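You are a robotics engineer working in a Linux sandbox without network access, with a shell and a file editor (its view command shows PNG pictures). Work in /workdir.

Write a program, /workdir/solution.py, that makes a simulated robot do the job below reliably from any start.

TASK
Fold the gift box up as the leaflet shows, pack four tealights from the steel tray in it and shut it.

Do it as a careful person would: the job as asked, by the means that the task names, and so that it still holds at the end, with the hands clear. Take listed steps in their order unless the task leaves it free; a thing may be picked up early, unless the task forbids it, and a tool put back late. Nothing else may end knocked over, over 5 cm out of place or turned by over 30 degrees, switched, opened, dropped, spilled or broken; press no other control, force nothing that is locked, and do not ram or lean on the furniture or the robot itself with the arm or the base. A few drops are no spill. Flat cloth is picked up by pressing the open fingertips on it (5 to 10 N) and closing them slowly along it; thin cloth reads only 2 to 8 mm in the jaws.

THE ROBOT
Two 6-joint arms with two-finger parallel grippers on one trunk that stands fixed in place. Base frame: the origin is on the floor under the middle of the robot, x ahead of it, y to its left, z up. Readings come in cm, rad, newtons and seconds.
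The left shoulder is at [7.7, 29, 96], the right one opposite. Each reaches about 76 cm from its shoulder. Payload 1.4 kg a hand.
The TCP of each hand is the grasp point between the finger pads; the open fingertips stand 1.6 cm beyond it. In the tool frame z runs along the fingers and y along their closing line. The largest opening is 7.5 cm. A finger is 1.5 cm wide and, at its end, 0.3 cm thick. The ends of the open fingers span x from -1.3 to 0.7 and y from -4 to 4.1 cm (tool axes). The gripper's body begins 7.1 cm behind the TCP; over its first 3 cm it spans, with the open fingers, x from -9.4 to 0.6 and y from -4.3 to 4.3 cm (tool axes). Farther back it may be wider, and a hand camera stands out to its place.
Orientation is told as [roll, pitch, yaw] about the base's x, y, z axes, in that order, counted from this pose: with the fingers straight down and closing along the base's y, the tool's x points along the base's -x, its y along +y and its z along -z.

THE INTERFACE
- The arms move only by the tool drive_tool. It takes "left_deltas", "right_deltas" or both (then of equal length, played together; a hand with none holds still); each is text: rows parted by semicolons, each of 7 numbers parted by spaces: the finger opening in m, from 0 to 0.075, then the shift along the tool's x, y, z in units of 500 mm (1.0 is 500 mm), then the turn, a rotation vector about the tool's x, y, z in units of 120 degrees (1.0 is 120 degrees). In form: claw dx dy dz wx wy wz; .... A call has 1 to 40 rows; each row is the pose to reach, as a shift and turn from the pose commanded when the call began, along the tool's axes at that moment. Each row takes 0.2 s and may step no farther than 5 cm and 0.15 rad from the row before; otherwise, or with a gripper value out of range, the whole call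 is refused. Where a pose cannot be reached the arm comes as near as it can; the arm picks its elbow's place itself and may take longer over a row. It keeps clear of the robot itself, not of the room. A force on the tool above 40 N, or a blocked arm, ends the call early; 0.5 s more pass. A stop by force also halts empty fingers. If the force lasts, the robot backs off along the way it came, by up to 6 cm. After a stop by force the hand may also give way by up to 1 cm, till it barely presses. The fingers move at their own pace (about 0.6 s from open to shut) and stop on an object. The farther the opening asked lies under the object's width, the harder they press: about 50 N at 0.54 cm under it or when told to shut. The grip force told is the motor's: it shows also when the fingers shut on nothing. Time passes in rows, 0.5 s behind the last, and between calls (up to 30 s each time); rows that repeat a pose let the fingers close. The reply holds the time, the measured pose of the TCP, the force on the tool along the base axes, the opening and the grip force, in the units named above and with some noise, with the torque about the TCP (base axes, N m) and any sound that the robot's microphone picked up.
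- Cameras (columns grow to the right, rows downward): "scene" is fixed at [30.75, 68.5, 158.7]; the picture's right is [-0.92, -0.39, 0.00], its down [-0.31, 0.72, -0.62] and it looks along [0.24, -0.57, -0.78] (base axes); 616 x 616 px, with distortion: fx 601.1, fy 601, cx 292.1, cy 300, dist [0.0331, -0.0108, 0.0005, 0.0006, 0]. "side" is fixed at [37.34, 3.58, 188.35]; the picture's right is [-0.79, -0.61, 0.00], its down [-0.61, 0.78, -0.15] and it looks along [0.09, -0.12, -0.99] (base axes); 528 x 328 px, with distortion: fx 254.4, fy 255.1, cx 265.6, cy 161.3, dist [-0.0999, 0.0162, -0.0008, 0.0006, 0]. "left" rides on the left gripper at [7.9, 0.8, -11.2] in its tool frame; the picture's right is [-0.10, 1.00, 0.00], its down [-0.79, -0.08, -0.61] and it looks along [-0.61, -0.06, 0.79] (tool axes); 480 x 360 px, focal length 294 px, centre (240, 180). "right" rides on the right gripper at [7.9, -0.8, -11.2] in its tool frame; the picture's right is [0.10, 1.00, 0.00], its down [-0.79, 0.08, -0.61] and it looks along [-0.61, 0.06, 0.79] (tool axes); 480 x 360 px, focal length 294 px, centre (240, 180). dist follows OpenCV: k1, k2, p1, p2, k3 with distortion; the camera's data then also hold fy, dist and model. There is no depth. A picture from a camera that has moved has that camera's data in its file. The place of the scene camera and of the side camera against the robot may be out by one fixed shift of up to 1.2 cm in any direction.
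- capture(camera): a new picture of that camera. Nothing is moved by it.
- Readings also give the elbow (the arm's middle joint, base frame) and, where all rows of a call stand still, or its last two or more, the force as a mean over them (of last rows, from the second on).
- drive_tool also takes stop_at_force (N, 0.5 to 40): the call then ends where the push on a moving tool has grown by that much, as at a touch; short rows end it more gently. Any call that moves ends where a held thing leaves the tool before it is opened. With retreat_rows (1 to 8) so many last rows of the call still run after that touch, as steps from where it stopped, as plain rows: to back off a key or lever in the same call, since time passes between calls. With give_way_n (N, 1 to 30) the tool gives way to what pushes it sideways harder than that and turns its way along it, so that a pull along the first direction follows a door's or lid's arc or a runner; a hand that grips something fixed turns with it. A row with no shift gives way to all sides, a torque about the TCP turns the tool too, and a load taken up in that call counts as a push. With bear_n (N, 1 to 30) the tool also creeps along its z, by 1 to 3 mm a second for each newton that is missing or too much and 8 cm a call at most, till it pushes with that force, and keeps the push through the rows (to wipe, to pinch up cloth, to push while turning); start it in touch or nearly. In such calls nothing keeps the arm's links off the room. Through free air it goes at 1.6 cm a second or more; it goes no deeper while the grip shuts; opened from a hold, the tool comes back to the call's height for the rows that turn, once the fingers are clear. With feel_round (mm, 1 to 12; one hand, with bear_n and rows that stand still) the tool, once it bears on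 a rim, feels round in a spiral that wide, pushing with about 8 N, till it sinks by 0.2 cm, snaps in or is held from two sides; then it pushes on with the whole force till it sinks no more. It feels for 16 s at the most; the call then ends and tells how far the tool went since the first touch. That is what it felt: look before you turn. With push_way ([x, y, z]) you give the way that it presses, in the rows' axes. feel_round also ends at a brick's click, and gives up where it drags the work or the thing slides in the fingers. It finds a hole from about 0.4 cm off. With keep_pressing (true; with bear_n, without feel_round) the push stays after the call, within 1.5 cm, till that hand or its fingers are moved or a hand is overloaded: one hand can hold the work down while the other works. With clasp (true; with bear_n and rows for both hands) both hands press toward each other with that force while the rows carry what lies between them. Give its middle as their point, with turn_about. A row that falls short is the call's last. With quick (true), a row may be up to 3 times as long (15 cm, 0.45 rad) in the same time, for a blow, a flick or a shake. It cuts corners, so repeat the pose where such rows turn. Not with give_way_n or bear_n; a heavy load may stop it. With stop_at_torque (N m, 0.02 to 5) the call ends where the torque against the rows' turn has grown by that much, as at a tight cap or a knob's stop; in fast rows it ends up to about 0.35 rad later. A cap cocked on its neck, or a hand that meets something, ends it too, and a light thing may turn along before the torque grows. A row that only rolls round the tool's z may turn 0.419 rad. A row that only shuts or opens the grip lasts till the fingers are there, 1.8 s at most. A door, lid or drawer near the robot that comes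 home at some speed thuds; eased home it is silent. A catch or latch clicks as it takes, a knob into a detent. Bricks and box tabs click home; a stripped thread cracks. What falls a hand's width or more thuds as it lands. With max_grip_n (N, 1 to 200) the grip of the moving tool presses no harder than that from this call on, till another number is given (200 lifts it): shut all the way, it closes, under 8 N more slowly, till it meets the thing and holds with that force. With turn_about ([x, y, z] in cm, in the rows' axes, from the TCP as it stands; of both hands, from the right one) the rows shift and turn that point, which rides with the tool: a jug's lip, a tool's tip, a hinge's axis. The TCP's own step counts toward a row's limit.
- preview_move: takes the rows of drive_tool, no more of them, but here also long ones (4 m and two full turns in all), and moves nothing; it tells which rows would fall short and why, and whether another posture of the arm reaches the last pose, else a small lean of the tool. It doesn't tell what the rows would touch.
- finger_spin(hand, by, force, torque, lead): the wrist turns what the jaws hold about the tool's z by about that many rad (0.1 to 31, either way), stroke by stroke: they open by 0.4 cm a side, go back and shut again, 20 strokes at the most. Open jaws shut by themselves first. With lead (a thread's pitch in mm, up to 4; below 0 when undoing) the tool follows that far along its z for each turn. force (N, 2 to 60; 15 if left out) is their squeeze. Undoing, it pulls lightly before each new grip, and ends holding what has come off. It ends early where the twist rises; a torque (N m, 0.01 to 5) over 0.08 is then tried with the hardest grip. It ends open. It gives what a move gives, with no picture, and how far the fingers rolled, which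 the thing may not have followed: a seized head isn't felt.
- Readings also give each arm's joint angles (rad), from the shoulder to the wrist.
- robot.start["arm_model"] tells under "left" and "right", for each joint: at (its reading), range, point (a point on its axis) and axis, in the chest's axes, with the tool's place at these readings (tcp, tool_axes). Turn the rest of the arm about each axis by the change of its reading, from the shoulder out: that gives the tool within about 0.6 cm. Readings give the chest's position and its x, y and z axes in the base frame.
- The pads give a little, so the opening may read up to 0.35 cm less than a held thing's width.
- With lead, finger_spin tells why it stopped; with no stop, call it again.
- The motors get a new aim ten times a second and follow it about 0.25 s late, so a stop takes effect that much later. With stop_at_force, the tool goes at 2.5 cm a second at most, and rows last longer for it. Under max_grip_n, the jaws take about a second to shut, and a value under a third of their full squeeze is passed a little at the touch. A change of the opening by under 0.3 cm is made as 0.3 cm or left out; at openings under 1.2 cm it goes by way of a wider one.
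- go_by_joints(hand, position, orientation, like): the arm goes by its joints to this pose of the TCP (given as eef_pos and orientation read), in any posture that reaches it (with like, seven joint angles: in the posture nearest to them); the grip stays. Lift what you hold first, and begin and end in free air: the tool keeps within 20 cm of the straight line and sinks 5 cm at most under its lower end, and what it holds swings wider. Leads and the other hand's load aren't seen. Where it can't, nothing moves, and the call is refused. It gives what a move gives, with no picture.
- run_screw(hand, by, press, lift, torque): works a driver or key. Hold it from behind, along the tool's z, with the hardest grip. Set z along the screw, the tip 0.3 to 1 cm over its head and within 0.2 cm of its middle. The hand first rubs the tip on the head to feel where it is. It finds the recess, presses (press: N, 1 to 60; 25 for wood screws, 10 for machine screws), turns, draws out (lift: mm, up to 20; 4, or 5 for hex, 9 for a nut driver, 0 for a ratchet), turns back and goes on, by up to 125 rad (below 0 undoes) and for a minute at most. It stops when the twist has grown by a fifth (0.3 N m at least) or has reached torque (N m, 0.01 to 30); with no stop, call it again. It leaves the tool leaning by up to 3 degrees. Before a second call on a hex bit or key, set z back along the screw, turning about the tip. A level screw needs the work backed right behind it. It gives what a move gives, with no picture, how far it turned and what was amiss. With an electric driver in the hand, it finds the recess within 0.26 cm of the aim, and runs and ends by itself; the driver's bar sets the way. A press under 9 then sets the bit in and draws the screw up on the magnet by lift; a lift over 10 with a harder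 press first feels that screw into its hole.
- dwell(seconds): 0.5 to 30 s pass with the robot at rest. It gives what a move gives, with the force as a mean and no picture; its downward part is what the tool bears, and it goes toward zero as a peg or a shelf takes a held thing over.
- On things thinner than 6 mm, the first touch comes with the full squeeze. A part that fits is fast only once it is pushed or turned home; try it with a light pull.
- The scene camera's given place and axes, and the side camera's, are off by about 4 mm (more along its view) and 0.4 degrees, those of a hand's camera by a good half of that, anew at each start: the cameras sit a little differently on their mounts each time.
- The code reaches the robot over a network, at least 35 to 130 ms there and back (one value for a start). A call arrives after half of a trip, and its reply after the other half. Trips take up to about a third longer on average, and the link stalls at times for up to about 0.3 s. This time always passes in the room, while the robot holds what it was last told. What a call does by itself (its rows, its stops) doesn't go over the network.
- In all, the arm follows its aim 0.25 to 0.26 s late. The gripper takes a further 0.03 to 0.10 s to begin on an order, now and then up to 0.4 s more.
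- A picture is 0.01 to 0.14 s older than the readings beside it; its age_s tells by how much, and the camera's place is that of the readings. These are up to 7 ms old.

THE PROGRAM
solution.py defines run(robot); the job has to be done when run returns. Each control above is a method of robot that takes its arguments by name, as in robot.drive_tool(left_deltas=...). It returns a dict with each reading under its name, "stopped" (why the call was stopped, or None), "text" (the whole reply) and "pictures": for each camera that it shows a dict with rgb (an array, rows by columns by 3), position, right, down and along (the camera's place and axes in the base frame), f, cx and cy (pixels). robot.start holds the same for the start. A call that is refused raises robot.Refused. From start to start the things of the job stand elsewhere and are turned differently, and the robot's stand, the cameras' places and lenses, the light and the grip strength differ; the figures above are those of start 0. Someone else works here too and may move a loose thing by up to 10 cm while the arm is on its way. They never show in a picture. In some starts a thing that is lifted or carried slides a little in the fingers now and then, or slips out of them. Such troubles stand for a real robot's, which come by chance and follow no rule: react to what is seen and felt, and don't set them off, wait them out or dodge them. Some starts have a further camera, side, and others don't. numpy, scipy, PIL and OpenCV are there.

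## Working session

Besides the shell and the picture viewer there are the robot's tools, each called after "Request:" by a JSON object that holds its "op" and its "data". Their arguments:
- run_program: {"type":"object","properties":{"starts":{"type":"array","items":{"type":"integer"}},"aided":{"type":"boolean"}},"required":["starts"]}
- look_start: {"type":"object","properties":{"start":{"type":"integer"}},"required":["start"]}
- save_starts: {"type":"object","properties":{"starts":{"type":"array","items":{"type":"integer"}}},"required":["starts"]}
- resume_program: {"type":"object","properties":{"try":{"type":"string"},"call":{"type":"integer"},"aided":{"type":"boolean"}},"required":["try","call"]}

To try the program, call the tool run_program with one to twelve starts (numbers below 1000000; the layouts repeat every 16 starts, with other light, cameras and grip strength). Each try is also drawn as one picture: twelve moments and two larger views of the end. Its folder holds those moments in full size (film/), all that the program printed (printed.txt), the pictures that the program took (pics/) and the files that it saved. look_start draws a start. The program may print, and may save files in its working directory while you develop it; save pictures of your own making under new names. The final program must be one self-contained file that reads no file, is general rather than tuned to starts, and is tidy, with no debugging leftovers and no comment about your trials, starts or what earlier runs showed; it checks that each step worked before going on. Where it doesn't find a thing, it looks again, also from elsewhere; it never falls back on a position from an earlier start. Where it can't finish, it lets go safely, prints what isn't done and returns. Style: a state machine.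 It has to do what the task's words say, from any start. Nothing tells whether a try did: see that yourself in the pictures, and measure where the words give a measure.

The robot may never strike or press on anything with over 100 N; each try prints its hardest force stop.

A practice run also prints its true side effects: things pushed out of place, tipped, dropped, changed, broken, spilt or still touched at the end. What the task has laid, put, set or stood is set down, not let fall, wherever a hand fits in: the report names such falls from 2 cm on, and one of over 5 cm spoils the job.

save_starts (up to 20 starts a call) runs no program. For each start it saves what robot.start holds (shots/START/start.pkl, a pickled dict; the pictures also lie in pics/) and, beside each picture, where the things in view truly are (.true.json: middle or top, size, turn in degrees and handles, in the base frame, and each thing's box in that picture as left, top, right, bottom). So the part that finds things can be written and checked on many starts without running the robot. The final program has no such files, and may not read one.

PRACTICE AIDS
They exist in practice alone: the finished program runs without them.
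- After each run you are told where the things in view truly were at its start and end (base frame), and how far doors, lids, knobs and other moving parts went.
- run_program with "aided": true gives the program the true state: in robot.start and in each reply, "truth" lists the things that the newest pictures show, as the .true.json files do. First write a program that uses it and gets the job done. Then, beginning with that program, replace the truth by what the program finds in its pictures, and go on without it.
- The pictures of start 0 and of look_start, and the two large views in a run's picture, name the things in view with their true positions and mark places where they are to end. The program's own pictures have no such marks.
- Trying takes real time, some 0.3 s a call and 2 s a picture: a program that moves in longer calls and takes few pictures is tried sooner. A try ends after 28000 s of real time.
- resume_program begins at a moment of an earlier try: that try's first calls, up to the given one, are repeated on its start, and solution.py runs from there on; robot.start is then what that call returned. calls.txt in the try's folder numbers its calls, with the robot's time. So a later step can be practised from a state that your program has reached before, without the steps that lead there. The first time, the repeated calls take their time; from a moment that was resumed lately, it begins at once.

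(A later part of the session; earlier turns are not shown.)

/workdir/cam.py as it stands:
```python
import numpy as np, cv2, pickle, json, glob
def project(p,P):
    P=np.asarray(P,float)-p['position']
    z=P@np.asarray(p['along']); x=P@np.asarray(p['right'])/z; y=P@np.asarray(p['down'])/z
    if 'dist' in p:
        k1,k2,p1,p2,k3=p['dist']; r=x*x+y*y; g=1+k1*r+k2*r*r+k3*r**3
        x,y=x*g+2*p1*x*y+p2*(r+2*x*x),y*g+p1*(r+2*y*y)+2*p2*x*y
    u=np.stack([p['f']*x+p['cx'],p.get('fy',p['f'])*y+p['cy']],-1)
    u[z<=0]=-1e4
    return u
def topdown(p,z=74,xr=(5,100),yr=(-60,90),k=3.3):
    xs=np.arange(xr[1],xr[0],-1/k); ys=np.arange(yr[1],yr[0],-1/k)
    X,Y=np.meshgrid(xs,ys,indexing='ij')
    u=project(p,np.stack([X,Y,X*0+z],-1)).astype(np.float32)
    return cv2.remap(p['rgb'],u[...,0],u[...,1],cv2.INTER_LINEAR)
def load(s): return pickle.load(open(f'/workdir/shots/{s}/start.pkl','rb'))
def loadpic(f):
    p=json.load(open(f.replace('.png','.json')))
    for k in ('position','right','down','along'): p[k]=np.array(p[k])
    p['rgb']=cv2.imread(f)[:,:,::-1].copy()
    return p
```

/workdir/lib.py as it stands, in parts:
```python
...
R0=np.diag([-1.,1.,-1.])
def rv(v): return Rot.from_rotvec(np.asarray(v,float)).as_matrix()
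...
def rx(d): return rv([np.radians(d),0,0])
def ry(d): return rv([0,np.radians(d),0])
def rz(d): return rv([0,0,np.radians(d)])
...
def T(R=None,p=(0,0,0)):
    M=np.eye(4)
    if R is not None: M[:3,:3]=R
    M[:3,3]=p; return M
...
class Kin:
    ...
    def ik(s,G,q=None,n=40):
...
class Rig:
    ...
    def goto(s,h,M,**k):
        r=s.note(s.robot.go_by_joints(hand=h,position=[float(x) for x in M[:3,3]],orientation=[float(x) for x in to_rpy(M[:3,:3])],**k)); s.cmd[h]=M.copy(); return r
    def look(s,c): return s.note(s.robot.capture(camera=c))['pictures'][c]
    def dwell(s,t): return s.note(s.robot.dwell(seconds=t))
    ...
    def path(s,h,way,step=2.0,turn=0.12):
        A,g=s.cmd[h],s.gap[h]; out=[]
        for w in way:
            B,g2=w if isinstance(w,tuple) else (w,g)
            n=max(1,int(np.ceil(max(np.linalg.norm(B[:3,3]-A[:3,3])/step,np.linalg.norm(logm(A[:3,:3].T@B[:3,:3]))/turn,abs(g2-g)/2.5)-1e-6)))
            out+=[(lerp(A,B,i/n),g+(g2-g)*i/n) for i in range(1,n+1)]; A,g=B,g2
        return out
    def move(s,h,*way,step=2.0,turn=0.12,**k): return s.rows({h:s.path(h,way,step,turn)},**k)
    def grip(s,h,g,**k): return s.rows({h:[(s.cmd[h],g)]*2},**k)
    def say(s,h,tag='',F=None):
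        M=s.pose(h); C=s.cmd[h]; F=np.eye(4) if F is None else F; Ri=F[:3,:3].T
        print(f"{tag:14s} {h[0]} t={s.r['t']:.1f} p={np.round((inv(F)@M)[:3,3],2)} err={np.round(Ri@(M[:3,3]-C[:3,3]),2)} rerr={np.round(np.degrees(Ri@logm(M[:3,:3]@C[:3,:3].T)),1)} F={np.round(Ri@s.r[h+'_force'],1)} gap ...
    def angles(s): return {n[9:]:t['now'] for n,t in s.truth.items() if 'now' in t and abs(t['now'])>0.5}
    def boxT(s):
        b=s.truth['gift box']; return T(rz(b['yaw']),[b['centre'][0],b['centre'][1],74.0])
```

Request:
{"op": "run_program", "data": {"starts": [9]}}

```text
start 9: the program ran to its end; ended at 22 s after 33 calls; force stops 0; side effects: none; picture: runs/004_start9/film.png
truly, at the start (base frame, cm): gift box middle [48.7, 22.9, 74.1], turned 172.0 degrees; tealight middle [51.0, -31.9, 75.4], turned 115.0 degrees; gift box inside top [48.6, 22.7, 74.3], turned 172.0 degrees; tealight middle [61.8, -26.3, 75.4], turned 95.0 degrees; tealight middle [59.7, -34.2, 75.4], turned 75.0 degrees; tealight middle [53.1, -24.0, 75.4], turned 135.0 degrees; gift box right lid wing middle [36.0, 2.5, 74.1], turned to 0.0 degrees (shut 90.0, open 0.0); gift box right back ear middle [36.6, 13.5, 74.1], turned to 0.0 degrees (shut 90.0, open 0.0); gift box right side middle [38.2, 24.4, 74.1], turned to 0.0 degrees (shut 90.0, open 0.0); gift box lid middle [45.5, 1.5, 74.1], turned to -0.0 degrees (shut 90.0, open 0.0); gift box back wall middle [47.1, 11.9, 74.1], turned to -0.0 degrees (shut 90.0, open 0.0); gift box lid flap middle [44.1, -8.5, 74.1], turned to 0.0 degrees (shut 90.0, open 0.0); gift box left lid wing middle [54.9, -0.2, 74.1], turned to 0.0 degrees (shut 90.0, open 0.0); gift box right front ear middle [39.8,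 35.5, 74.1], turned to -0.0 degrees (shut 90.0, open 0.0); gift box left back ear middle [57.5, 10.4, 74.1], turned to 0.0 degrees (shut 90.0, open 0.0); leaflet middle [53.0, -69.4, 125.3], turned -180.0 degrees
truly, at the end (base frame, cm): gift box middle [48.7, 22.9, 74.1], turned 172.0 degrees; tealight middle [51.0, -31.9, 75.4], turned 115.0 degrees; gift box inside top [48.6, 22.7, 74.3], turned 172.0 degrees; tealight middle [61.8, -26.3, 75.4], turned 95.0 degrees; tealight middle [59.7, -34.2, 75.4], turned 75.0 degrees; tealight middle [53.1, -24.0, 75.4], turned 135.0 degrees; gift box right front ear middle [39.8, 35.5, 74.1], turned to -0.0 degrees (shut 90.0, open 0.0); gift box right side middle [38.2, 24.4, 74.1], turned to 0.0 degrees (shut 90.0, open 0.0); gift box front wall middle [50.3, 33.8, 74.1], turned to -0.0 degrees (shut 90.0, open 0.0); gift box wall top middle [50.6, 36.5, 74.1], turned to -0.0 degrees (shut 90.0, open 0.0); gift box inner wall middle [51.0, 39.2, 74.1], turned to 0.0 degrees (shut 90.0, open 0.0); gift box right back ear middle [36.6, 13.5, 74.1], turned to 0.0 degrees (shut 90.0, open 0.0); gift box back wall middle [47.1, 11.9, 74.1], turned to -0.0 degrees (shut 90.0, open 0.0); gift box left front ear middle [60.7, 32.5, 74.1], turned to -0.0 degrees (shut 90.0, open 0.0); gift box left side middle [59.1, 21.3, 74.1], turned to 0.0 degrees (shut 90.0, open 0.0); gift box lid flap middle [44.1, -8.5, 74.1], turned to 0.0 degrees (shut 90.0, open 0.0)
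truly, parts that move: gift box right lid wing turns from 90 (shut) to 0 (open) degrees: 0 at the start, 0 to 0 on the way, 0 at the end; gift box right back ear turns from 90 (shut) to 0 (open) degrees: 0 at the start, 0 to 0 on the way, 0 at the end; gift box right side turns from 90 (shut) to 0 (open) degrees: 0 at the start, 0 to 0 on the way, 0 at the end; gift box lid turns from 90 (shut) to 0 (open) degrees: -0 at the start, -0 to -0 on the way, -0 at the end; gift box back wall turns from 90 (shut) to 0 (open) degrees: -0 at the start, -0 to -0 on the way, -0 at the end; gift box lid flap turns from 90 (shut) to 0 (open) degrees: 0 at the start, 0 to 0 on the way, 0 at the end; gift box left lid wing turns from 90 (shut) to 0 (open) degrees: 0 at the start, 0 to 0 on the way, 0 at the end; gift box right front ear turns from 90 (shut) to 0 (open) degrees: -0 at the start, -0 to -0 on the way, -0 at the end
               r t=1.3 p=[ 35.   -18.8   98.65] err=[-1.   -0.8  -1.35] rerr=[-3.3  4.7 -2.2] F=[-1.1  0.  -2.2] gap=7.5 gf=0.1 
[ 35.73 -32.   101.62] [-0.0461  0.9848 -0.1674]
0              l t=3.4 p=[35.44  3.12 93.2 ] err=[-0.56  0.12  0.2 ] rerr=[-0.1  0.5  0.4] F=[-4.1  3.5 -2.5] gap=7.5 gf=0.1 
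0              l t=5.6 p=[35.46  3.13 93.22] err=[-0.54  0.13  0.22] rerr=[-0.1  0.5  0.3] F=[-5.2  3.5 -1.6] gap=0.0 gf=44.3 
45             l t=7.7 p=[35.64  2.91 92.35] err=[-0.36 -0.09 -0.65] rerr=[ 0.7  1.8 -1.1] F=[ 4.9 -3.8  1.7] gap=0.0 gf=44.7 
it found no way there; nothing moved
it found no way there; nothing moved
-45            l t=10.1 p=[35.95  2.96 93.34] err=[-0.05 -0.04  0.34] rerr=[-1.2 -0.7  0.8] F=[-5.5  5.4 -3.1] gap=0.0 gf=45.1 
-90            l t=12.1 p=[36.02  2.83 92.31] err=[ 0.02 -0.17 -0.69] rerr=[0.6 1.1 0.9] F=[ 4.3 -4.5  1.4] gap=0.0 gf=44.1 
-90            l t=14.1 p=[36.01  2.83 92.32] err=[ 0.01 -0.17 -0.68] rerr=[0.6 1.1 0.7] F=[ 5.1 -5.   1. ] gap=2.99 gf=0.1
```

```bash
cd /workdir; cat > mont.py <<'E'
import sys, cv2, numpy as np
# mont.py out cols scale files...
out,cols,k=sys.argv[1],int(sys.argv[2]),float(sys.argv[3]); ims=[]
for f in sys.argv[4:]:
    im=cv2.resize(cv2.imread(f),None,fx=k,fy=k,interpolation=cv2.INTER_CUBIC if k>1 else cv2.INTER_AREA)
    cv2.putText(im,f.split('/')[-1][:-4],(4,14),0,0.5,(0,255,255),1); ims.append(im)
H=max(i.shape[0] for i in ims); W=max(i.shape[1] for i in ims); rows=-(-len(ims)//cols)
o=np.zeros((rows*H,cols*W,3),np.uint8)
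for n,i in enumerate(ims): o[n//cols*H:n//cols*H+i.shape[0],n%cols*W:n%cols*W+i.shape[1]]=i
cv2.imwrite(out,o)
E
ls runs/004_start9/pics/*.png; F=$(ls runs/004_start9/pics/*.png | grep -v 000_); python3 mont.py v/a.png 4 1 $F
```

```text
runs/004_start9/pics/000_left.png
runs/004_start9/pics/000_right.png
runs/004_start9/pics/000_scene.png
runs/004_start9/pics/000_side.png
runs/004_start9/pics/002_right.png
runs/004_start9/pics/005_right.png
runs/004_start9/pics/009_right.png
runs/004_start9/pics/010_left.png
runs/004_start9/pics/013_right.png
runs/004_start9/pics/018_right.png
runs/004_start9/pics/022_right.png
runs/004_start9/pics/025_right.png
runs/004_start9/pics/030_left.png
runs/004_start9/pics/032_left.png
runs/004_start9/pics/034_left.png
runs/004_start9/pics/036_left.png
```

View /workdir/v/a.png

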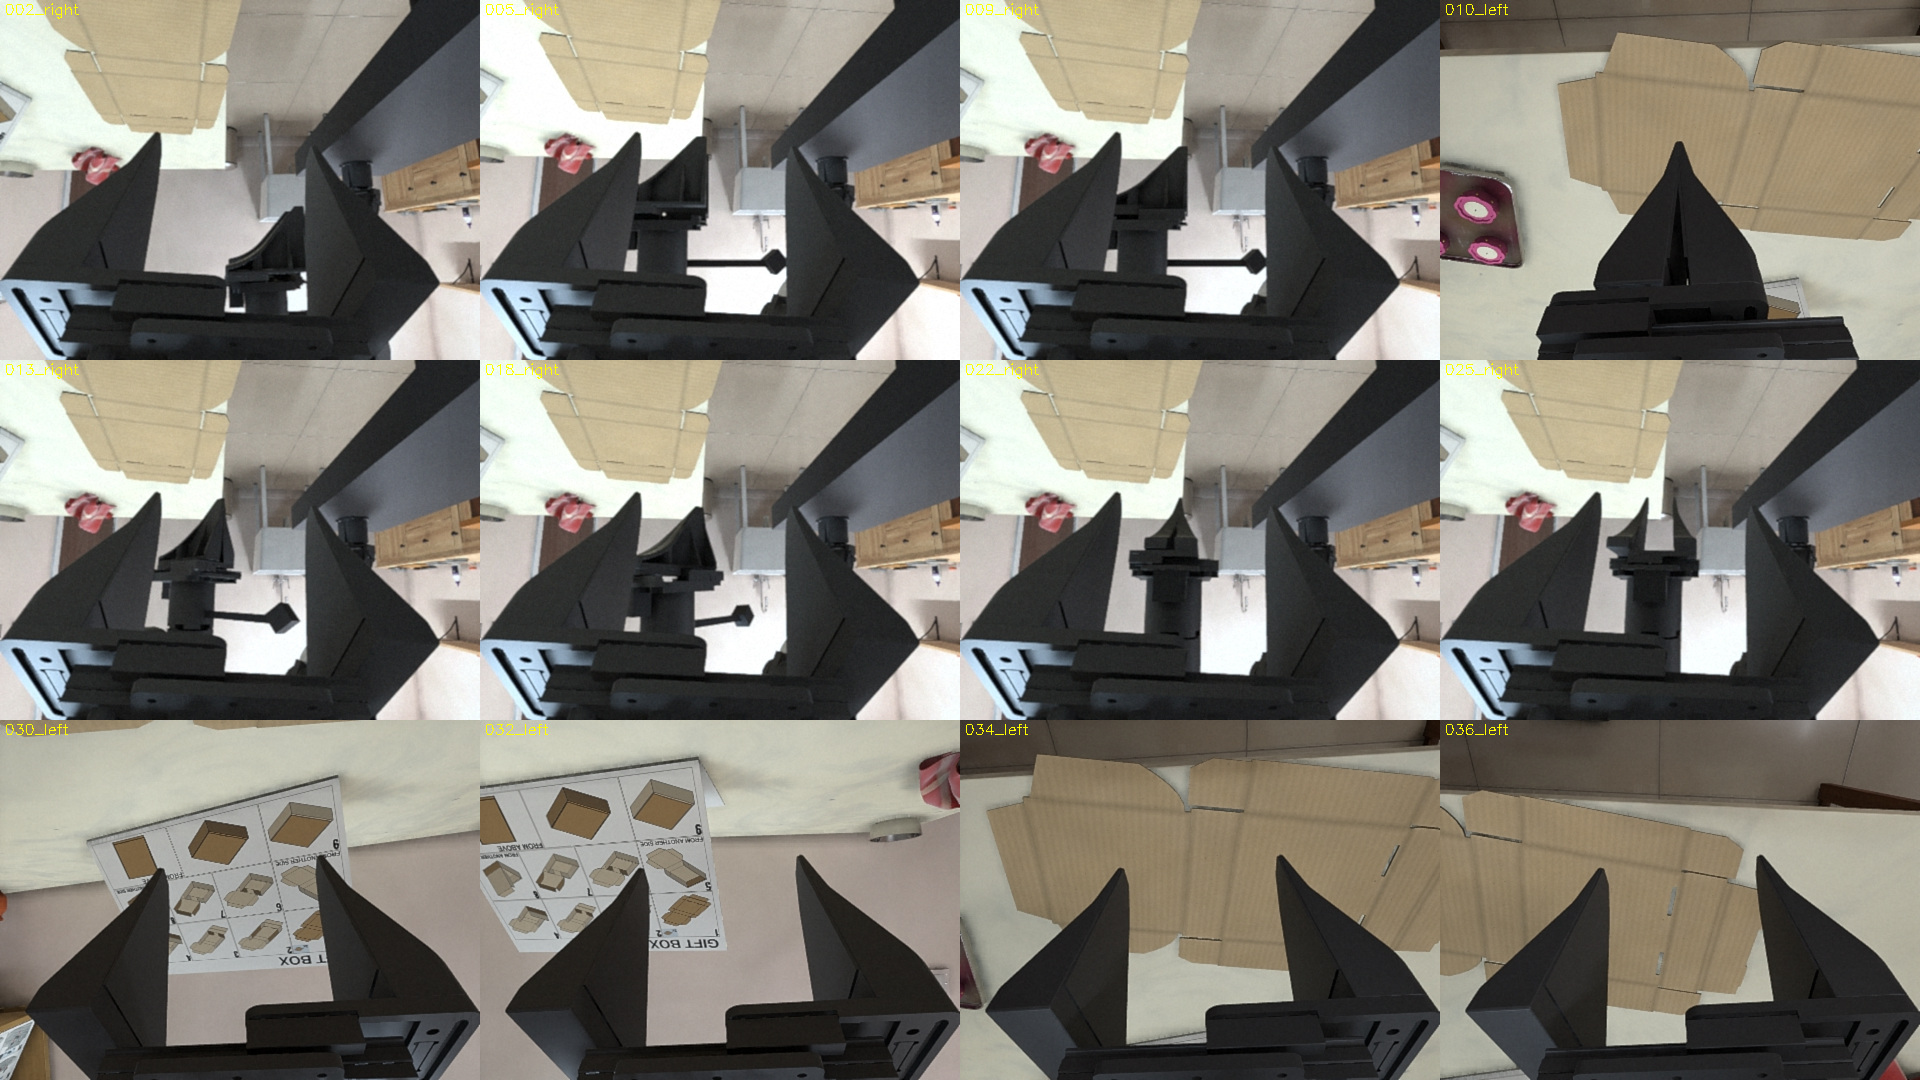

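```bash
cd /workdir; python3 -c "
from cam import *
from lib import *
ims=[]
for n,yaw,pos in ((9,0,[35.46,3.13,93.22]),(22,-90,[36.02,2.83,92.31]),(25,-90,[36.02,2.83,92.31])):
    p=loadpic(f'runs/004_start9/pics/{n:03d}_right.png')
    k=28
    xs=np.arange(-13,13,1/k); zs=np.arange(-4,22,1/k)[::-1]
    X,Z=np.meshgrid(xs,zs)
    u=project(p,np.stack([pos[0]+X,X*0+pos[1],pos[2]+Z],-1)).astype(np.float32)
    im=cv2.remap(p['rgb'],u[...,0],u[...,1],cv2.INTER_CUBIC)[:,:,::-1]
    im=(255*(im/255.)**0.5).astype(np.uint8).copy()
    for a in range(-12,13,2):
        for b in range(-4,22,2): cv2.circle(im,(int((a+13)*k),int((22-b)*k)),2,(0,0,255) if a and b else (0,255,0),-1)
    ims.append(im)
cv2.imwrite('v/a.png',np.hstack(ims))
p=load(6)['pictures']['scene']['rgb'][60:340,10:320,::-1]
cv2.imwrite('v/b.png',cv2.resize(p,None,fx=4,fy=4,interpolation=cv2.INTER_CUBIC))
"
```

```text
(no output)
```

View /workdir/v/a.png

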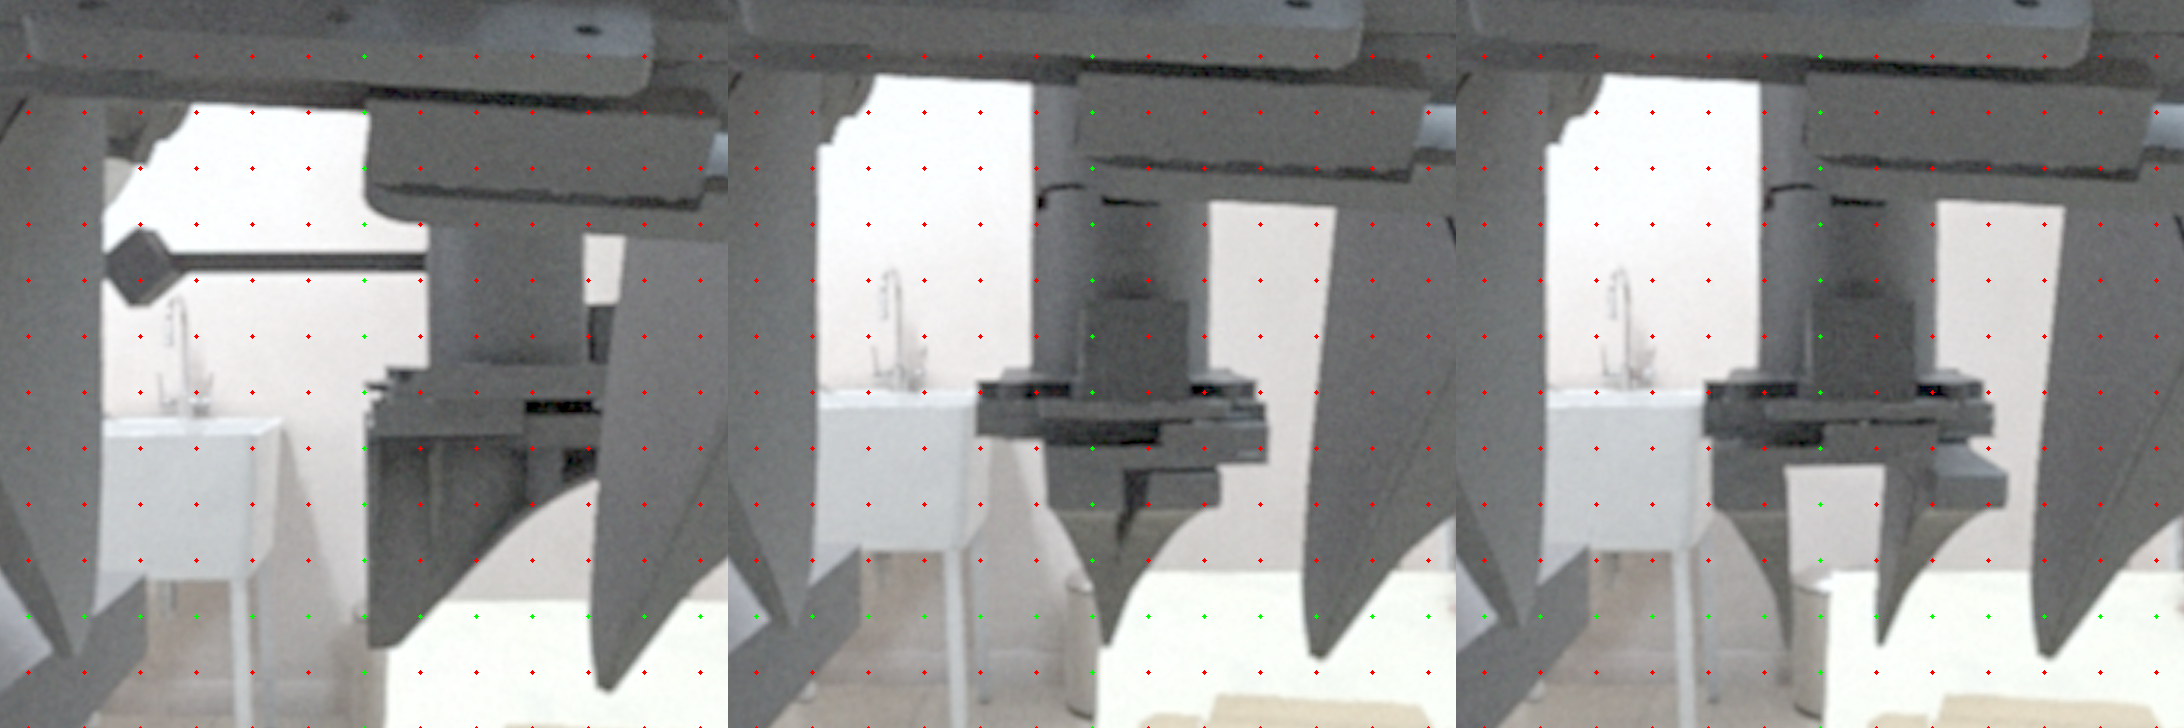

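```bash
cd /workdir; cat > outline.py <<'E'
from cam import *
from lib import *
k=20
xs=np.arange(-16,16,1/k); ys=np.arange(-22,36,1/k)
Y,X=np.meshgrid(ys,xs)
acc=[];ref=None
for s in (7,0,1,8,12,9,14,6,11,13,2):
    d=load(s); p=d['pictures']['scene']
    b=[t for t in json.load(open(f'shots/{s}/pics/000_scene.true.json'))['things'] if t['name']=='gift box'][0]
    P=np.stack([X,Y,X*0],-1)@rz(b['yaw']).T+[b['centre'][0],b['centre'][1],74.28]
    u=project(p,P).astype(np.float32)
    im=cv2.remap(p['rgb'],u[...,0],u[...,1],cv2.INTER_CUBIC).astype(np.float32)
    g=cv2.GaussianBlur((im[...,0]-im[...,2])/(im.sum(-1)+20),(0,0),3)
    if ref is None: ref=g; W=np.eye(2,3,dtype=np.float32)
    else:
        W=np.eye(2,3,dtype=np.float32)
        try:
            cv2.findTransformECC(cv2.GaussianBlur(ref,(0,0),10),cv2.GaussianBlur(g,(0,0),10),W,cv2.MOTION_TRANSLATION)
            c,W=cv2.findTransformECC(ref,g,W,cv2.MOTION_AFFINE)
        except Exception as e: print(s,'fail'); continue
        print(s,round(c,3),np.round(W,3).ravel())
    acc.append(cv2.warpAffine(im,W,im.shape[1::-1],flags=cv2.WARP_INVERSE_MAP|cv2.INTER_CUBIC))
m=np.median(acc,0)
np.save('v/blank_avg.npy',m)
m=np.clip((m-60)*1.5,0,255).astype(np.uint8)[:,:,::-1]
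m=cv2.resize(m,None,fx=1.7,fy=1.7,interpolation=cv2.INTER_CUBIC); K=k*1.7
for a in range(-16,17):
    for b in range(-22,37): cv2.circle(m,(int((b+22)*K),int((a+16)*K)),2 if a%5==0 and b%5==0 else 1,(0,0,255) if a and b else (255,0,0),-1)
cv2.imwrite('v/a.png',m)
E
python3 outline.py
```

```text
0 0.956 [1.0010e+00 9.0000e-03 1.0656e+01 1.0000e-03 1.0040e+00 2.2457e+01]
1 0.958 [ 1.0010e+00 -4.0000e-03  4.1000e+00  1.2000e-02  9.9800e-01  1.3064e+01]
8 0.931 [ 1.0010e+00 -2.1000e-02  3.1815e+01  1.7000e-02  1.0010e+00  3.7710e+00]
12 0.95 [ 1.0000e+00 -8.0000e-03  2.3832e+01  6.0000e-03  1.0030e+00 -2.5532e+01]
9 0.907 [ 1.0070e+00 -1.0000e-03 -6.4470e+00  9.0000e-03  1.0040e+00 -1.6741e+01]
14 0.948 [ 9.9400e-01 -7.0000e-03  2.6155e+01  7.0000e-03  9.9300e-01 -5.5250e+00]
6 0.911 [ 9.9800e-01 -9.0000e-03  1.4854e+01  1.3000e-02  9.8600e-01  4.0220e+00]
11 0.962 [ 9.9500e-01 -8.0000e-03 -8.2110e+00  1.5000e-02  1.0020e+00  2.9927e+01]
13 0.896 [ 9.9600e-01  3.0000e-03  2.0785e+01  1.5000e-02  9.9200e-01 -6.2940e+00]
2 0.933 [1.0040e+00 1.0000e-03 1.1317e+01 3.0000e-03 1.0030e+00 1.7858e+01]
```

View /workdir/v/a.png

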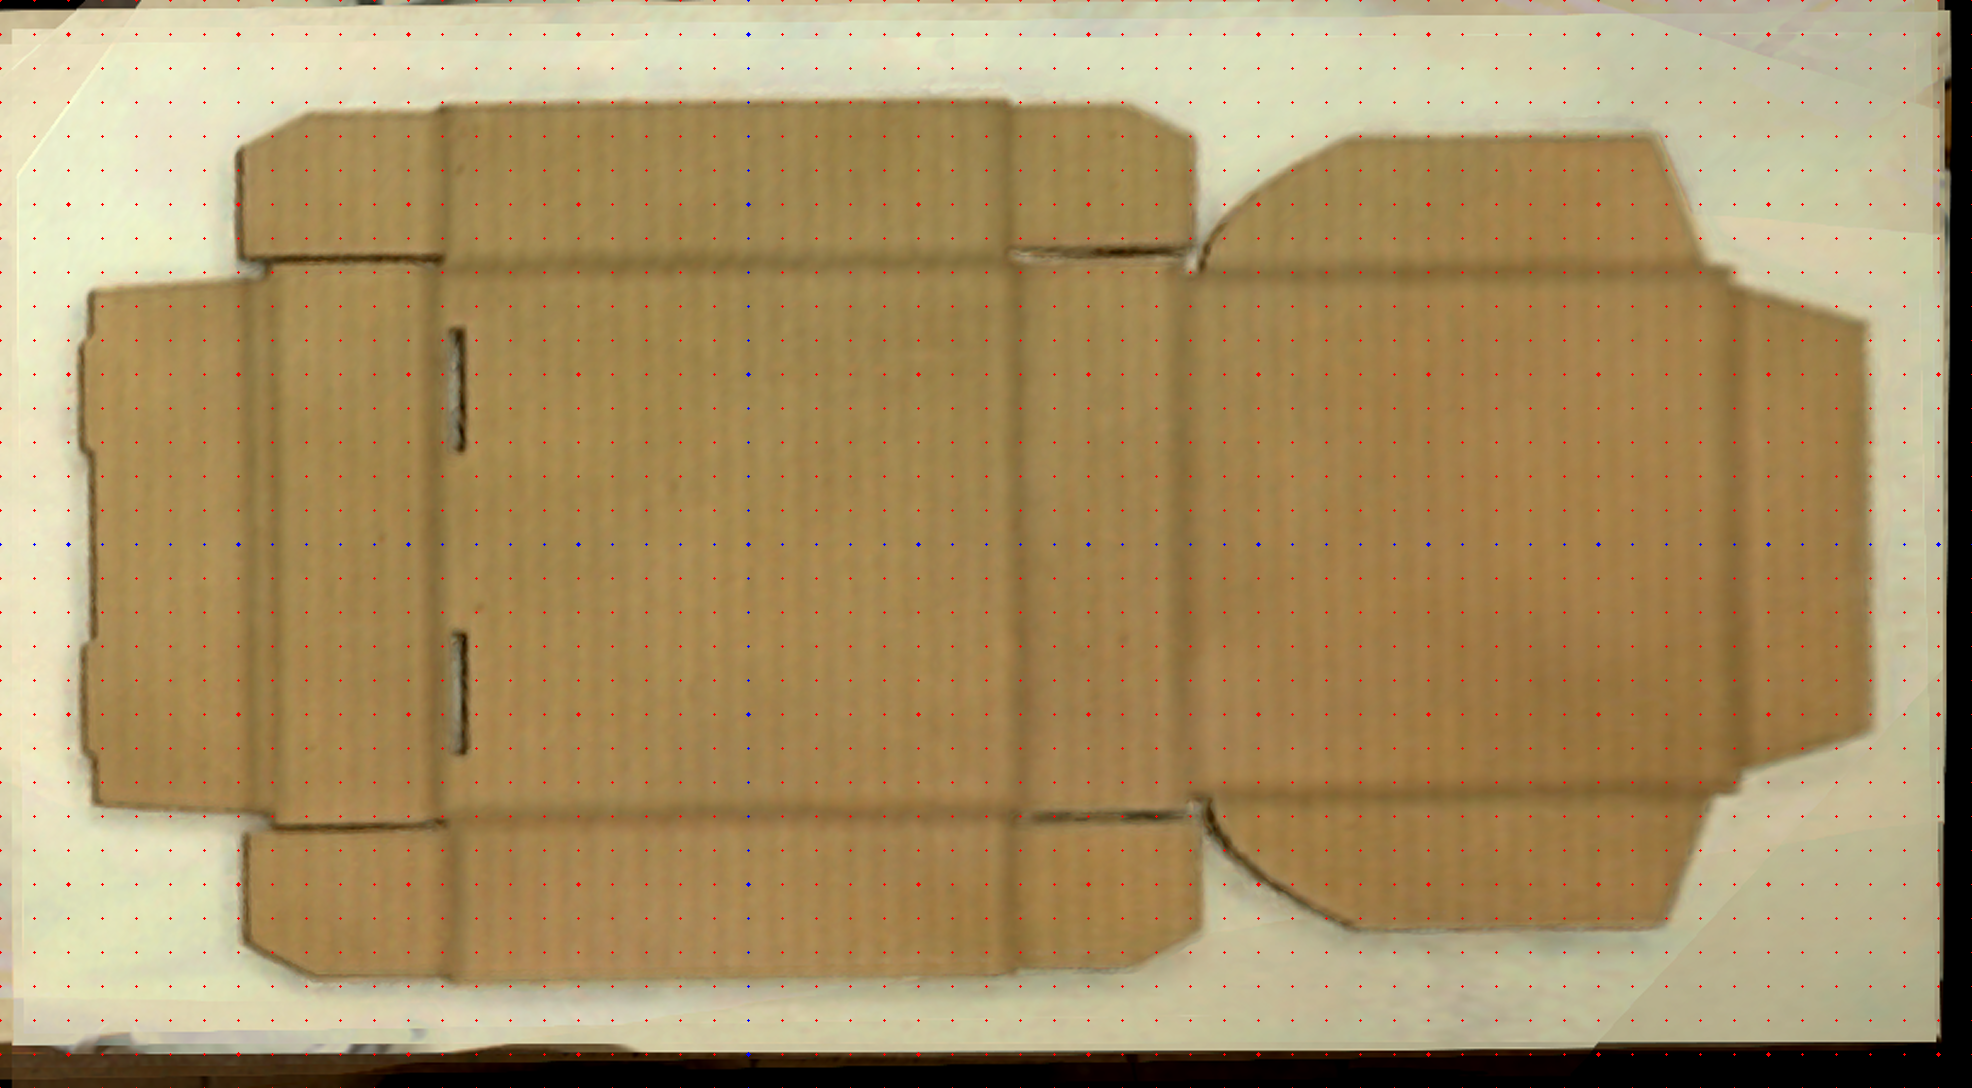

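```bash
cd /workdir; cat > solution.py <<'E'
import sys; sys.path.insert(0,'/workdir')
from lib import *
def run(robot):
    g=Rig(robot); B=g.boxT()
    def P(R,p,tip=(-0.3,0,1.6)): return B@T(R@R0,p)@T(None,-np.array(tip))
    def st(h,tag): g.say(h,tag,B); print('       ',g.angles(),g.truth['gift box']['centre'],g.truth['gift box']['yaw'],g.truth['gift box']['tilt'])
    L,R='left','right'
    g.goto(L,P(rz(180),[-14,-2,10],(0.7,0,1.6))); g.grip(L,0)
    g.goto(R,P(rz(180+90)@ry(-20),[0,12,8])); 
    g.look('side'); g.look('left'); g.look('right')
    for z in (3,1.5,0.8,0.3,-0.3,-1,-2):
        g.move(R,P(rz(270)@ry(-20),[0,12,z])); g.say(R,'z %.1f'%z,B)
    tip=(0.7,0,1.6)
    for z in (3,1.5,0.8,0.3,-0.2,-0.7):
        g.move(L,P(rz(180),[-14,-2,z],tip)); g.say(L,'z %.1f'%z,B)
    g.look('left')
    for x in (-13,-12,-11):
        g.move(L,P(rz(180),[x,-2,-0.3],tip),step=0.5); st(L,'x %.1f'%x)
    g.look('left')
    for x,z in ((-11,0.3),(-11,1),(-10.8,2),(-10.4,2.8),(-9.5,3.4),(-8.5,3.7),(-7.5,3.7)):
        g.move(L,P(rz(180),[x,-2,z],tip),step=0.4); g.look('side'); st(L,'%.1f %.1f'%(x,z))
    g.look('left')
    g.move(L,P(rz(180),[-14,-2,4],tip),step=1); g.look('side'); st(L,'back')
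    g.dwell(3); st(L,'wait')
    g.look('left')
E
```

```text
(no output)
```

Request:
{"op": "run_program", "data": {"starts": [4], "aided": true}}

```text
start 4: the program ran to its end; ended at 35 s after 43 calls; force stops 0; side effects: gift back is still touched; picture: runs/005_start4/film.png
truly, at the start (base frame, cm): gift box middle [36.0, 14.0, 74.1], turned -172.0 degrees; tealight middle [29.7, -34.6, 75.4], turned 81.0 degrees; gift box inside top [36.0, 13.8, 74.3], turned -172.0 degrees; tealight middle [41.8, -36.0, 75.4], turned 61.0 degrees; tealight middle [35.9, -29.2, 75.4], turned 101.0 degrees; tealight middle [35.6, -41.4, 75.4], turned 41.0 degrees; steel tray middle [35.7, -35.3, 74.6], turned -139.0 degrees; gift box right lid wing middle [29.5, -9.1, 74.1], turned to 0.0 degrees (shut 90.0, open 0.0); gift box right back ear middle [27.1, 1.6, 74.1], turned to 0.0 degrees (shut 90.0, open 0.0); gift box lid middle [39.0, -7.5, 74.1], turned to 0.0 degrees (shut 90.0, open 0.0); gift box back wall middle [37.5, 3.0, 74.1], turned to -0.0 degrees (shut 90.0, open 0.0); gift box right side middle [25.5, 12.5, 74.1], turned to 0.0 degrees (shut 90.0, open 0.0); gift box lid flap middle [40.4, -17.5, 74.1], turned to 0.0 degrees (shut 90.0, open 0.0); gift box left lid wing middle [48.5, -6.5, 74.1], turned to 0.0 degrees (shut 90.0, open 0.0); gift box left back ear middle [47.9, 4.5, 74.1], turned to 0.0 degrees (shut 90.0, open 0.0); gift box right front ear middle [24.0, 23.6, 74.1], turned to -0.0 degrees (shut 90.0, open 0.0)
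truly, at the end (base frame, cm): gift box middle [34.0, 14.6, 74.2], turned -165.0 degrees; tealight middle [29.7, -34.6, 75.4], turned 81.0 degrees; gift box inside top [34.0, 14.4, 74.3], turned -165.0 degrees; tealight middle [41.8, -36.0, 75.4], turned 61.0 degrees; tealight middle [35.9, -29.2, 75.4], turned 101.0 degrees; tealight middle [35.6, -41.4, 75.4], turned 41.0 degrees; gift box back wall middle [36.9, 3.9, 74.1], turned to -0.0 degrees (shut 90.0, open 0.0); gift box left side middle [44.2, 17.4, 74.2], turned to 0.6 degrees (shut 90.0, open 0.0); gift box lid middle [39.7, -6.3, 74.1], turned to 0.0 degrees (shut 90.0, open 0.0); gift box right back ear middle [26.7, 1.2, 74.2], turned to 0.4 degrees (shut 90.0, open 0.0); gift box left back ear middle [47.1, 6.7, 74.2], turned to 0.4 degrees (shut 90.0, open 0.0); gift box right lid wing middle [30.6, -9.1, 74.2], turned to 0.4 degrees (shut 90.0, open 0.0); gift box left lid wing middle [49.0, -4.1, 74.2], turned to 0.0 degrees (shut 90.0, open 0.0); gift box left front ear middle [41.2, 28.2, 74.2], turned to -0.0 degrees (shut 90.0, open 0.0); gift box right side middle [23.8, 11.8, 74.2], turned to 0.0 degrees (shut 90.0, open 0.0); gift box lid flap middle [42.4, -16.0, 74.2], turned to -0.0 degrees (shut 90.0, open 0.0)
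truly, parts that move: gift box right lid wing turns from 90 (shut) to 0 (open) degrees: 0 at the start, 0 to 0.4 on the way, 0.4 at the end; gift box right back ear turns from 90 (shut) to 0 (open) degrees: 0 at the start, 0 to 8.5 on the way, 0.4 at the end; gift box lid turns from 90 (shut) to 0 (open) degrees: 0 at the start, 0 to 0 on the way, 0 at the end; gift box back wall turns from 90 (shut) to 0 (open) degrees: -0 at the start, -0 to 8.8 on the way, -0 at the end; gift box right side turns from 90 (shut) to 0 (open) degrees: 0 at the start, 0 to 0 on the way, 0 at the end; gift box lid flap turns from 90 (shut) to 0 (open) degrees: 0 at the start, 0 to 0 on the way, -0 at the end; gift box left lid wing turns from 90 (shut) to 0 (open) degrees: 0 at the start, 0 to 0 on the way, 0 at the end; gift box left back ear turns from 90 (shut) to 0 (open) degrees: 0 at the start, 0 to 6.8 on the way, 0.4 at the end
1.  0.6] F=[ 0.1 -0.3  2.2] gap=0.0 gf=39.1 
x -13.0        l t=17.6 p=[-14.12  -2.19   1.67] err=[-0.42 -0.19  0.37] rerr=[-0.1  0.2  0.6] F=[-7.6  1.9  2.7] gap=0.0 gf=38.8 
        {} [36.0, 14.0, 74.1] -172.0 0
x -12.0        l t=18.7 p=[-14.03  -2.21   1.65] err=[-1.33 -0.21  0.35] rerr=[0.6 1.8 0.6] F=[-8.   1.4  3.7] gap=0.0 gf=38.5 
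        {} [36.0, 14.0, 74.1] -172.0 0
x -11.0        l t=19.8 p=[-13.88  -2.22   1.63] err=[-2.18 -0.22  0.33] rerr=[1.1 3.4 0.4] F=[-8.9  1.5  3.4] gap=0.0 gf=39.2 
        {} [36.0, 14.0, 74.1] -172.0 0
-11.0 0.3      l t=21.0 p=[-13.8   -2.25   1.64] err=[-2.1  -0.25 -0.26] rerr=[1.  3.5 0.4] F=[-8.4  1.3  1.2] gap=0.0 gf=39.3 
        {} [36.0, 14.0, 74.1] -172.0 0
-11.0 1.0      l t=22.1 p=[-13.29  -2.25   1.69] err=[-1.59 -0.25 -0.91] rerr=[0.4 2.5 0.2] F=[-8.3  0.7 -2.5] gap=0.0 gf=38.5 
        {} [36.0, 14.0, 74.1] -172.0 0
-10.8 2.0      l t=23.5 p=[-13.21  -2.3    2.02] err=[-1.71 -0.3  -1.58] rerr=[0.3 2.7 0.1] F=[-9.1  0.8 -2.8] gap=0.0 gf=39.0 
        {'right back ear': 1.0, 'back wall': 1.0, 'left back ear': 0.9, 'left side': 1.2} [35.9, 14.0, 74.3] -172.0 1
-10.4 2.8      l t=24.8 p=[-13.03  -2.44   2.8 ] err=[-1.93 -0.44 -1.6 ] rerr=[0.2 3.  0.1] F=[-8.2  0.5 -2.9] gap=0.0 gf=38.8 
        {'right back ear': 4.0, 'back wall': 4.3, 'left back ear': 3.9, 'left side': 2.9} [35.8, 14.0, 74.8] -171.0 4
-9.5 3.4       l t=26.2 p=[-12.27  -3.07   3.54] err=[-2.07 -1.07 -1.46] rerr=[-1.   3.1  0.1] F=[-8.7 -0.4 -2.8] gap=0.0 gf=38.0 
        {'right back ear': 6.8, 'back wall': 7.1, 'left back ear': 6.1, 'left side': 4.2} [35.1, 14.2, 75.2] -169.0 7
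-8.5 3.7       l t=27.6 p=[-11.37  -3.86   3.95] err=[-2.17 -1.86 -1.35] rerr=[-2.7  3.1  0.3] F=[-11.   -0.7  -3.1] gap=0.0 gf=38.9 
        {'right back ear': 8.2, 'back wall': 8.4, 'left back ear': 6.4, 'left side': 5.3} [34.4, 14.4, 75.5] -166.0 8
-7.5 3.7       l t=28.9 p=[-10.87  -4.22   4.02] err=[-2.67 -2.22 -1.28] rerr=[-3.3  4.   0.4] F=[-10.2  -2.5  -2.7] gap=0.0 gf=38.1 
        {'right back ear': 8.5, 'back wall': 8.7, 'left back ear': 6.8, 'left side': 5.6} [34.0, 14.5, 75.5] -165.0 9
back           l t=31.2 p=[-15.34  -1.62   6.38] err=[-0.64  0.38  0.78] rerr=[-0.   2.7  0.3] F=[ 7.8 -3.   0.1] gap=0.0 gf=39.0 
        {'left side': 0.6} [34.0, 14.6, 74.2] -165.0 0
wait           l t=34.9 p=[-15.15  -1.73   6.4 ] err=[-0.45  0.27  0.8 ] rerr=[-0.2  2.1  0.3] F=[ 7.2 -3.9 -0.8] gap=0.0 gf=38.7 
        {'left side': 0.6} [34.0, 14.6, 74.2] -165.0 0
```

```bash
cd /workdir; head -14 runs/005_start4/printed.txt; F=$(ls runs/005_start4/pics/*.png | grep -v 000_ | grep -v side); python3 mont.py v/a.png 3 1 $F
```

```text
z 3.0          r t=5.7 p=[ 0.17 12.81  5.56] err=[ 0.17 -0.02  1.16] rerr=[ 0.8  0.5 -0.4] F=[-0.2 -1.   1.5] gap=7.51 gf=0.1 
z 1.5          r t=6.6 p=[-0.06 12.65  4.14] err=[-0.06 -0.18  1.24] rerr=[ 0.5  0.9 -0.3] F=[-0.2 -0.1  0.6] gap=7.51 gf=0.2 
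z 0.8          r t=7.4 p=[-0.24 12.53  3.57] err=[-0.24 -0.3   1.37] rerr=[ 0.2  1.2 -0.4] F=[ 0.2 -0.1  1.9] gap=7.51 gf=0.1 
z 0.3          r t=8.2 p=[-0.23 12.5   2.97] err=[-0.23 -0.33  1.27] rerr=[ 0.2  1.2 -0.4] F=[-0.4  0.2  1.7] gap=7.51 gf=0.2 
z -0.3         r t=9.1 p=[-0.21 12.54  2.38] err=[-0.21 -0.29  1.28] rerr=[ 0.3  1.2 -0.4] F=[ 0.1 -1.1  1.5] gap=7.51 gf=0.0 
z -1.0         r t=9.9 p=[-0.29 12.49  1.9 ] err=[-0.29 -0.34  1.5 ] rerr=[ 0.1  1.4 -0.4] F=[ 0.6 -0.1  3.9] gap=7.51 gf=0.0 
z -2.0         r t=10.7 p=[-0.31 12.46  1.85] err=[-0.31 -0.36  2.45] rerr=[-0.2  1.1 -0.5] F=[1.6 1.3 8.3] gap=7.51 gf=0.0 
z 3.0          l t=12.1 p=[-14.54  -2.15   6.03] err=[ 0.16 -0.15  1.43] rerr=[-0.1  0.2  0.7] F=[-0.3 -0.2  2. ] gap=0.0 gf=38.1 
z 1.5          l t=13.0 p=[-14.92  -1.98   4.66] err=[-0.22  0.02  1.56] rerr=[0.1 0.8 0.7] F=[-0.9  0.   1.3] gap=0.0 gf=38.4 
z 0.8          l t=13.8 p=[-15.02  -1.95   4.04] err=[-0.32  0.05  1.64] rerr=[0.2 1.  0.7] F=[0.3 0.5 2.1] gap=0.0 gf=38.0 
z 0.3          l t=14.6 p=[-15.1   -1.93   3.52] err=[-0.4   0.07  1.62] rerr=[0.3 1.1 0.7] F=[0.  0.  1.5] gap=0.0 gf=38.7 
z -0.2         l t=15.5 p=[-15.12  -1.91   3.09] err=[-0.42  0.09  1.69] rerr=[0.2 1.  0.6] F=[0.4 0.2 2.1] gap=0.0 gf=38.6 
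z -0.7         l t=16.3 p=[-15.15  -1.88   2.59] err=[-0.45  0.12  1.69] rerr=[0.2 1.  0.6] F=[ 0.1 -0.3  2.2] gap=0.0 gf=39.1 
x -13.0        l t=17.6 p=[-14.12  -2.19   1.67] err=[-0.42 -0.19  0.37] rerr=[-0.1  0.2  0.6] F=[-7.6  1.9  2.7] gap=0.0 gf=38.8 
```

View /workdir/v/a.png

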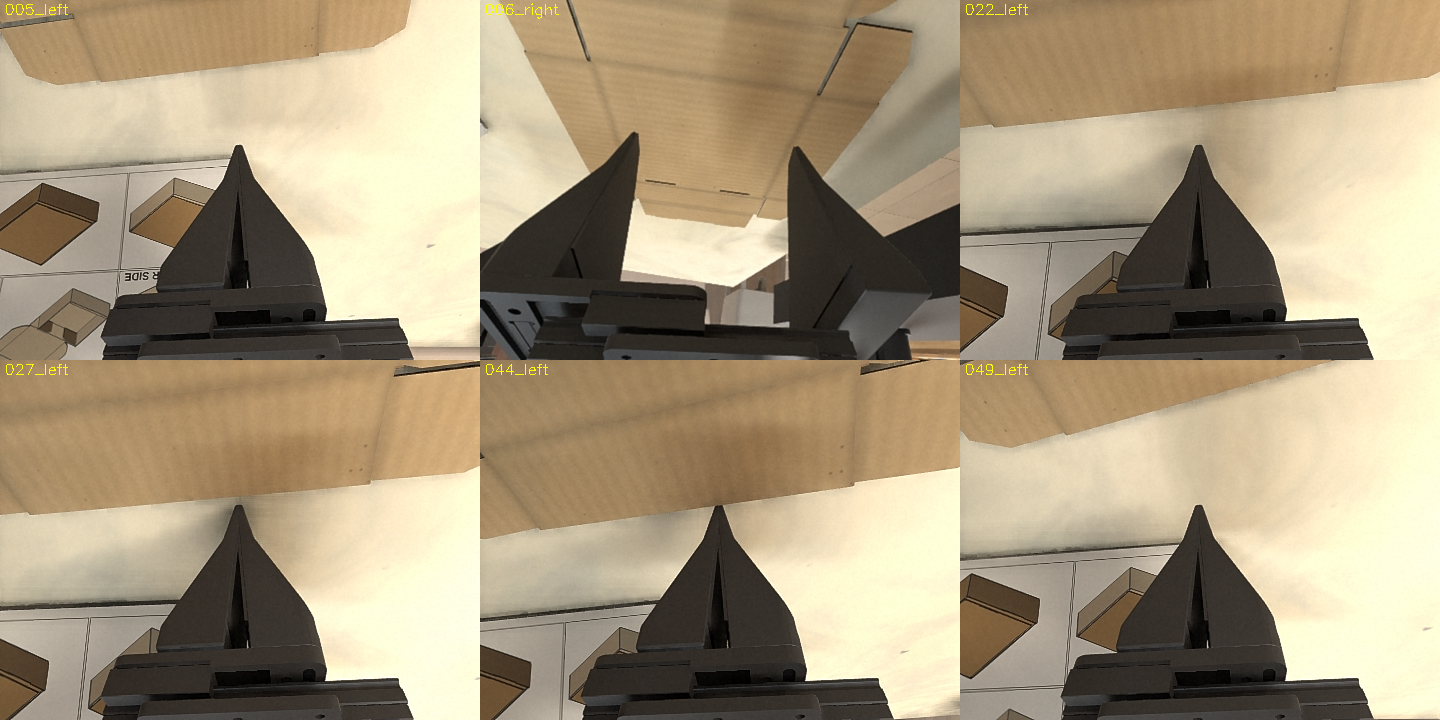

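```bash
cd /workdir; cat > solution.py <<'E'
import sys; sys.path.insert(0,'/workdir')
from lib import *
import pickle
def run(robot):
    g=Rig(robot); B=g.boxT(); rng=np.random.default_rng(int(B[0,3]*10)); log=[]
    def rec(h,kind,pic=None): log.append(dict(h=h,kind=kind,cmd=g.cmd[h].copy(),r={k:v for k,v in g.r.items() if k not in('pictures','truth','arm_model')},pic=pic))
    for h,other,park in (('left','right',[25,-45,98]),('right','left',[25,55,98])):
        g.goto(other,T(R0,park))
        c=np.array([36,12 if h=='left' else 0,88.]); az=-30 if h=='left' else 45
        g.goto(h,T(rz(az)@R0,c)); rec(h,'goto'); g.grip(h,0)
        for i in range(22):
            for _ in range(50):
                M=T(rz(az+rng.uniform(-90,90))@ry(rng.uniform(-30,30))@rx(rng.uniform(-30,30))@R0,c+rng.uniform(-1,1,3)*[6,10,3])
                q,e=g.kin[h].ik(M,g.q(h))
                if e<0.05 and np.all(q>g.kin[h].rng[:,0]+0.15) and np.all(q<g.kin[h].rng[:,1]-0.15): break
            g.move(h,M,step=3,turn=0.14); rec(h,'move')
            g.dwell(1.0); rec(h,'dwell',g.look(h))
            if i%4==0:
                D=T(rv(rng.normal(0,0.02,3)),rng.normal(0,0.6,3))
                for j in range(3):
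                    g.move(h,g.cmd[h]@D); rec(h,'small')
    pickle.dump(dict(log=log,truth=g.truth,arm=robot.start['arm_model']),open('log.pkl','wb'))
E
```

```text
(no output)
```

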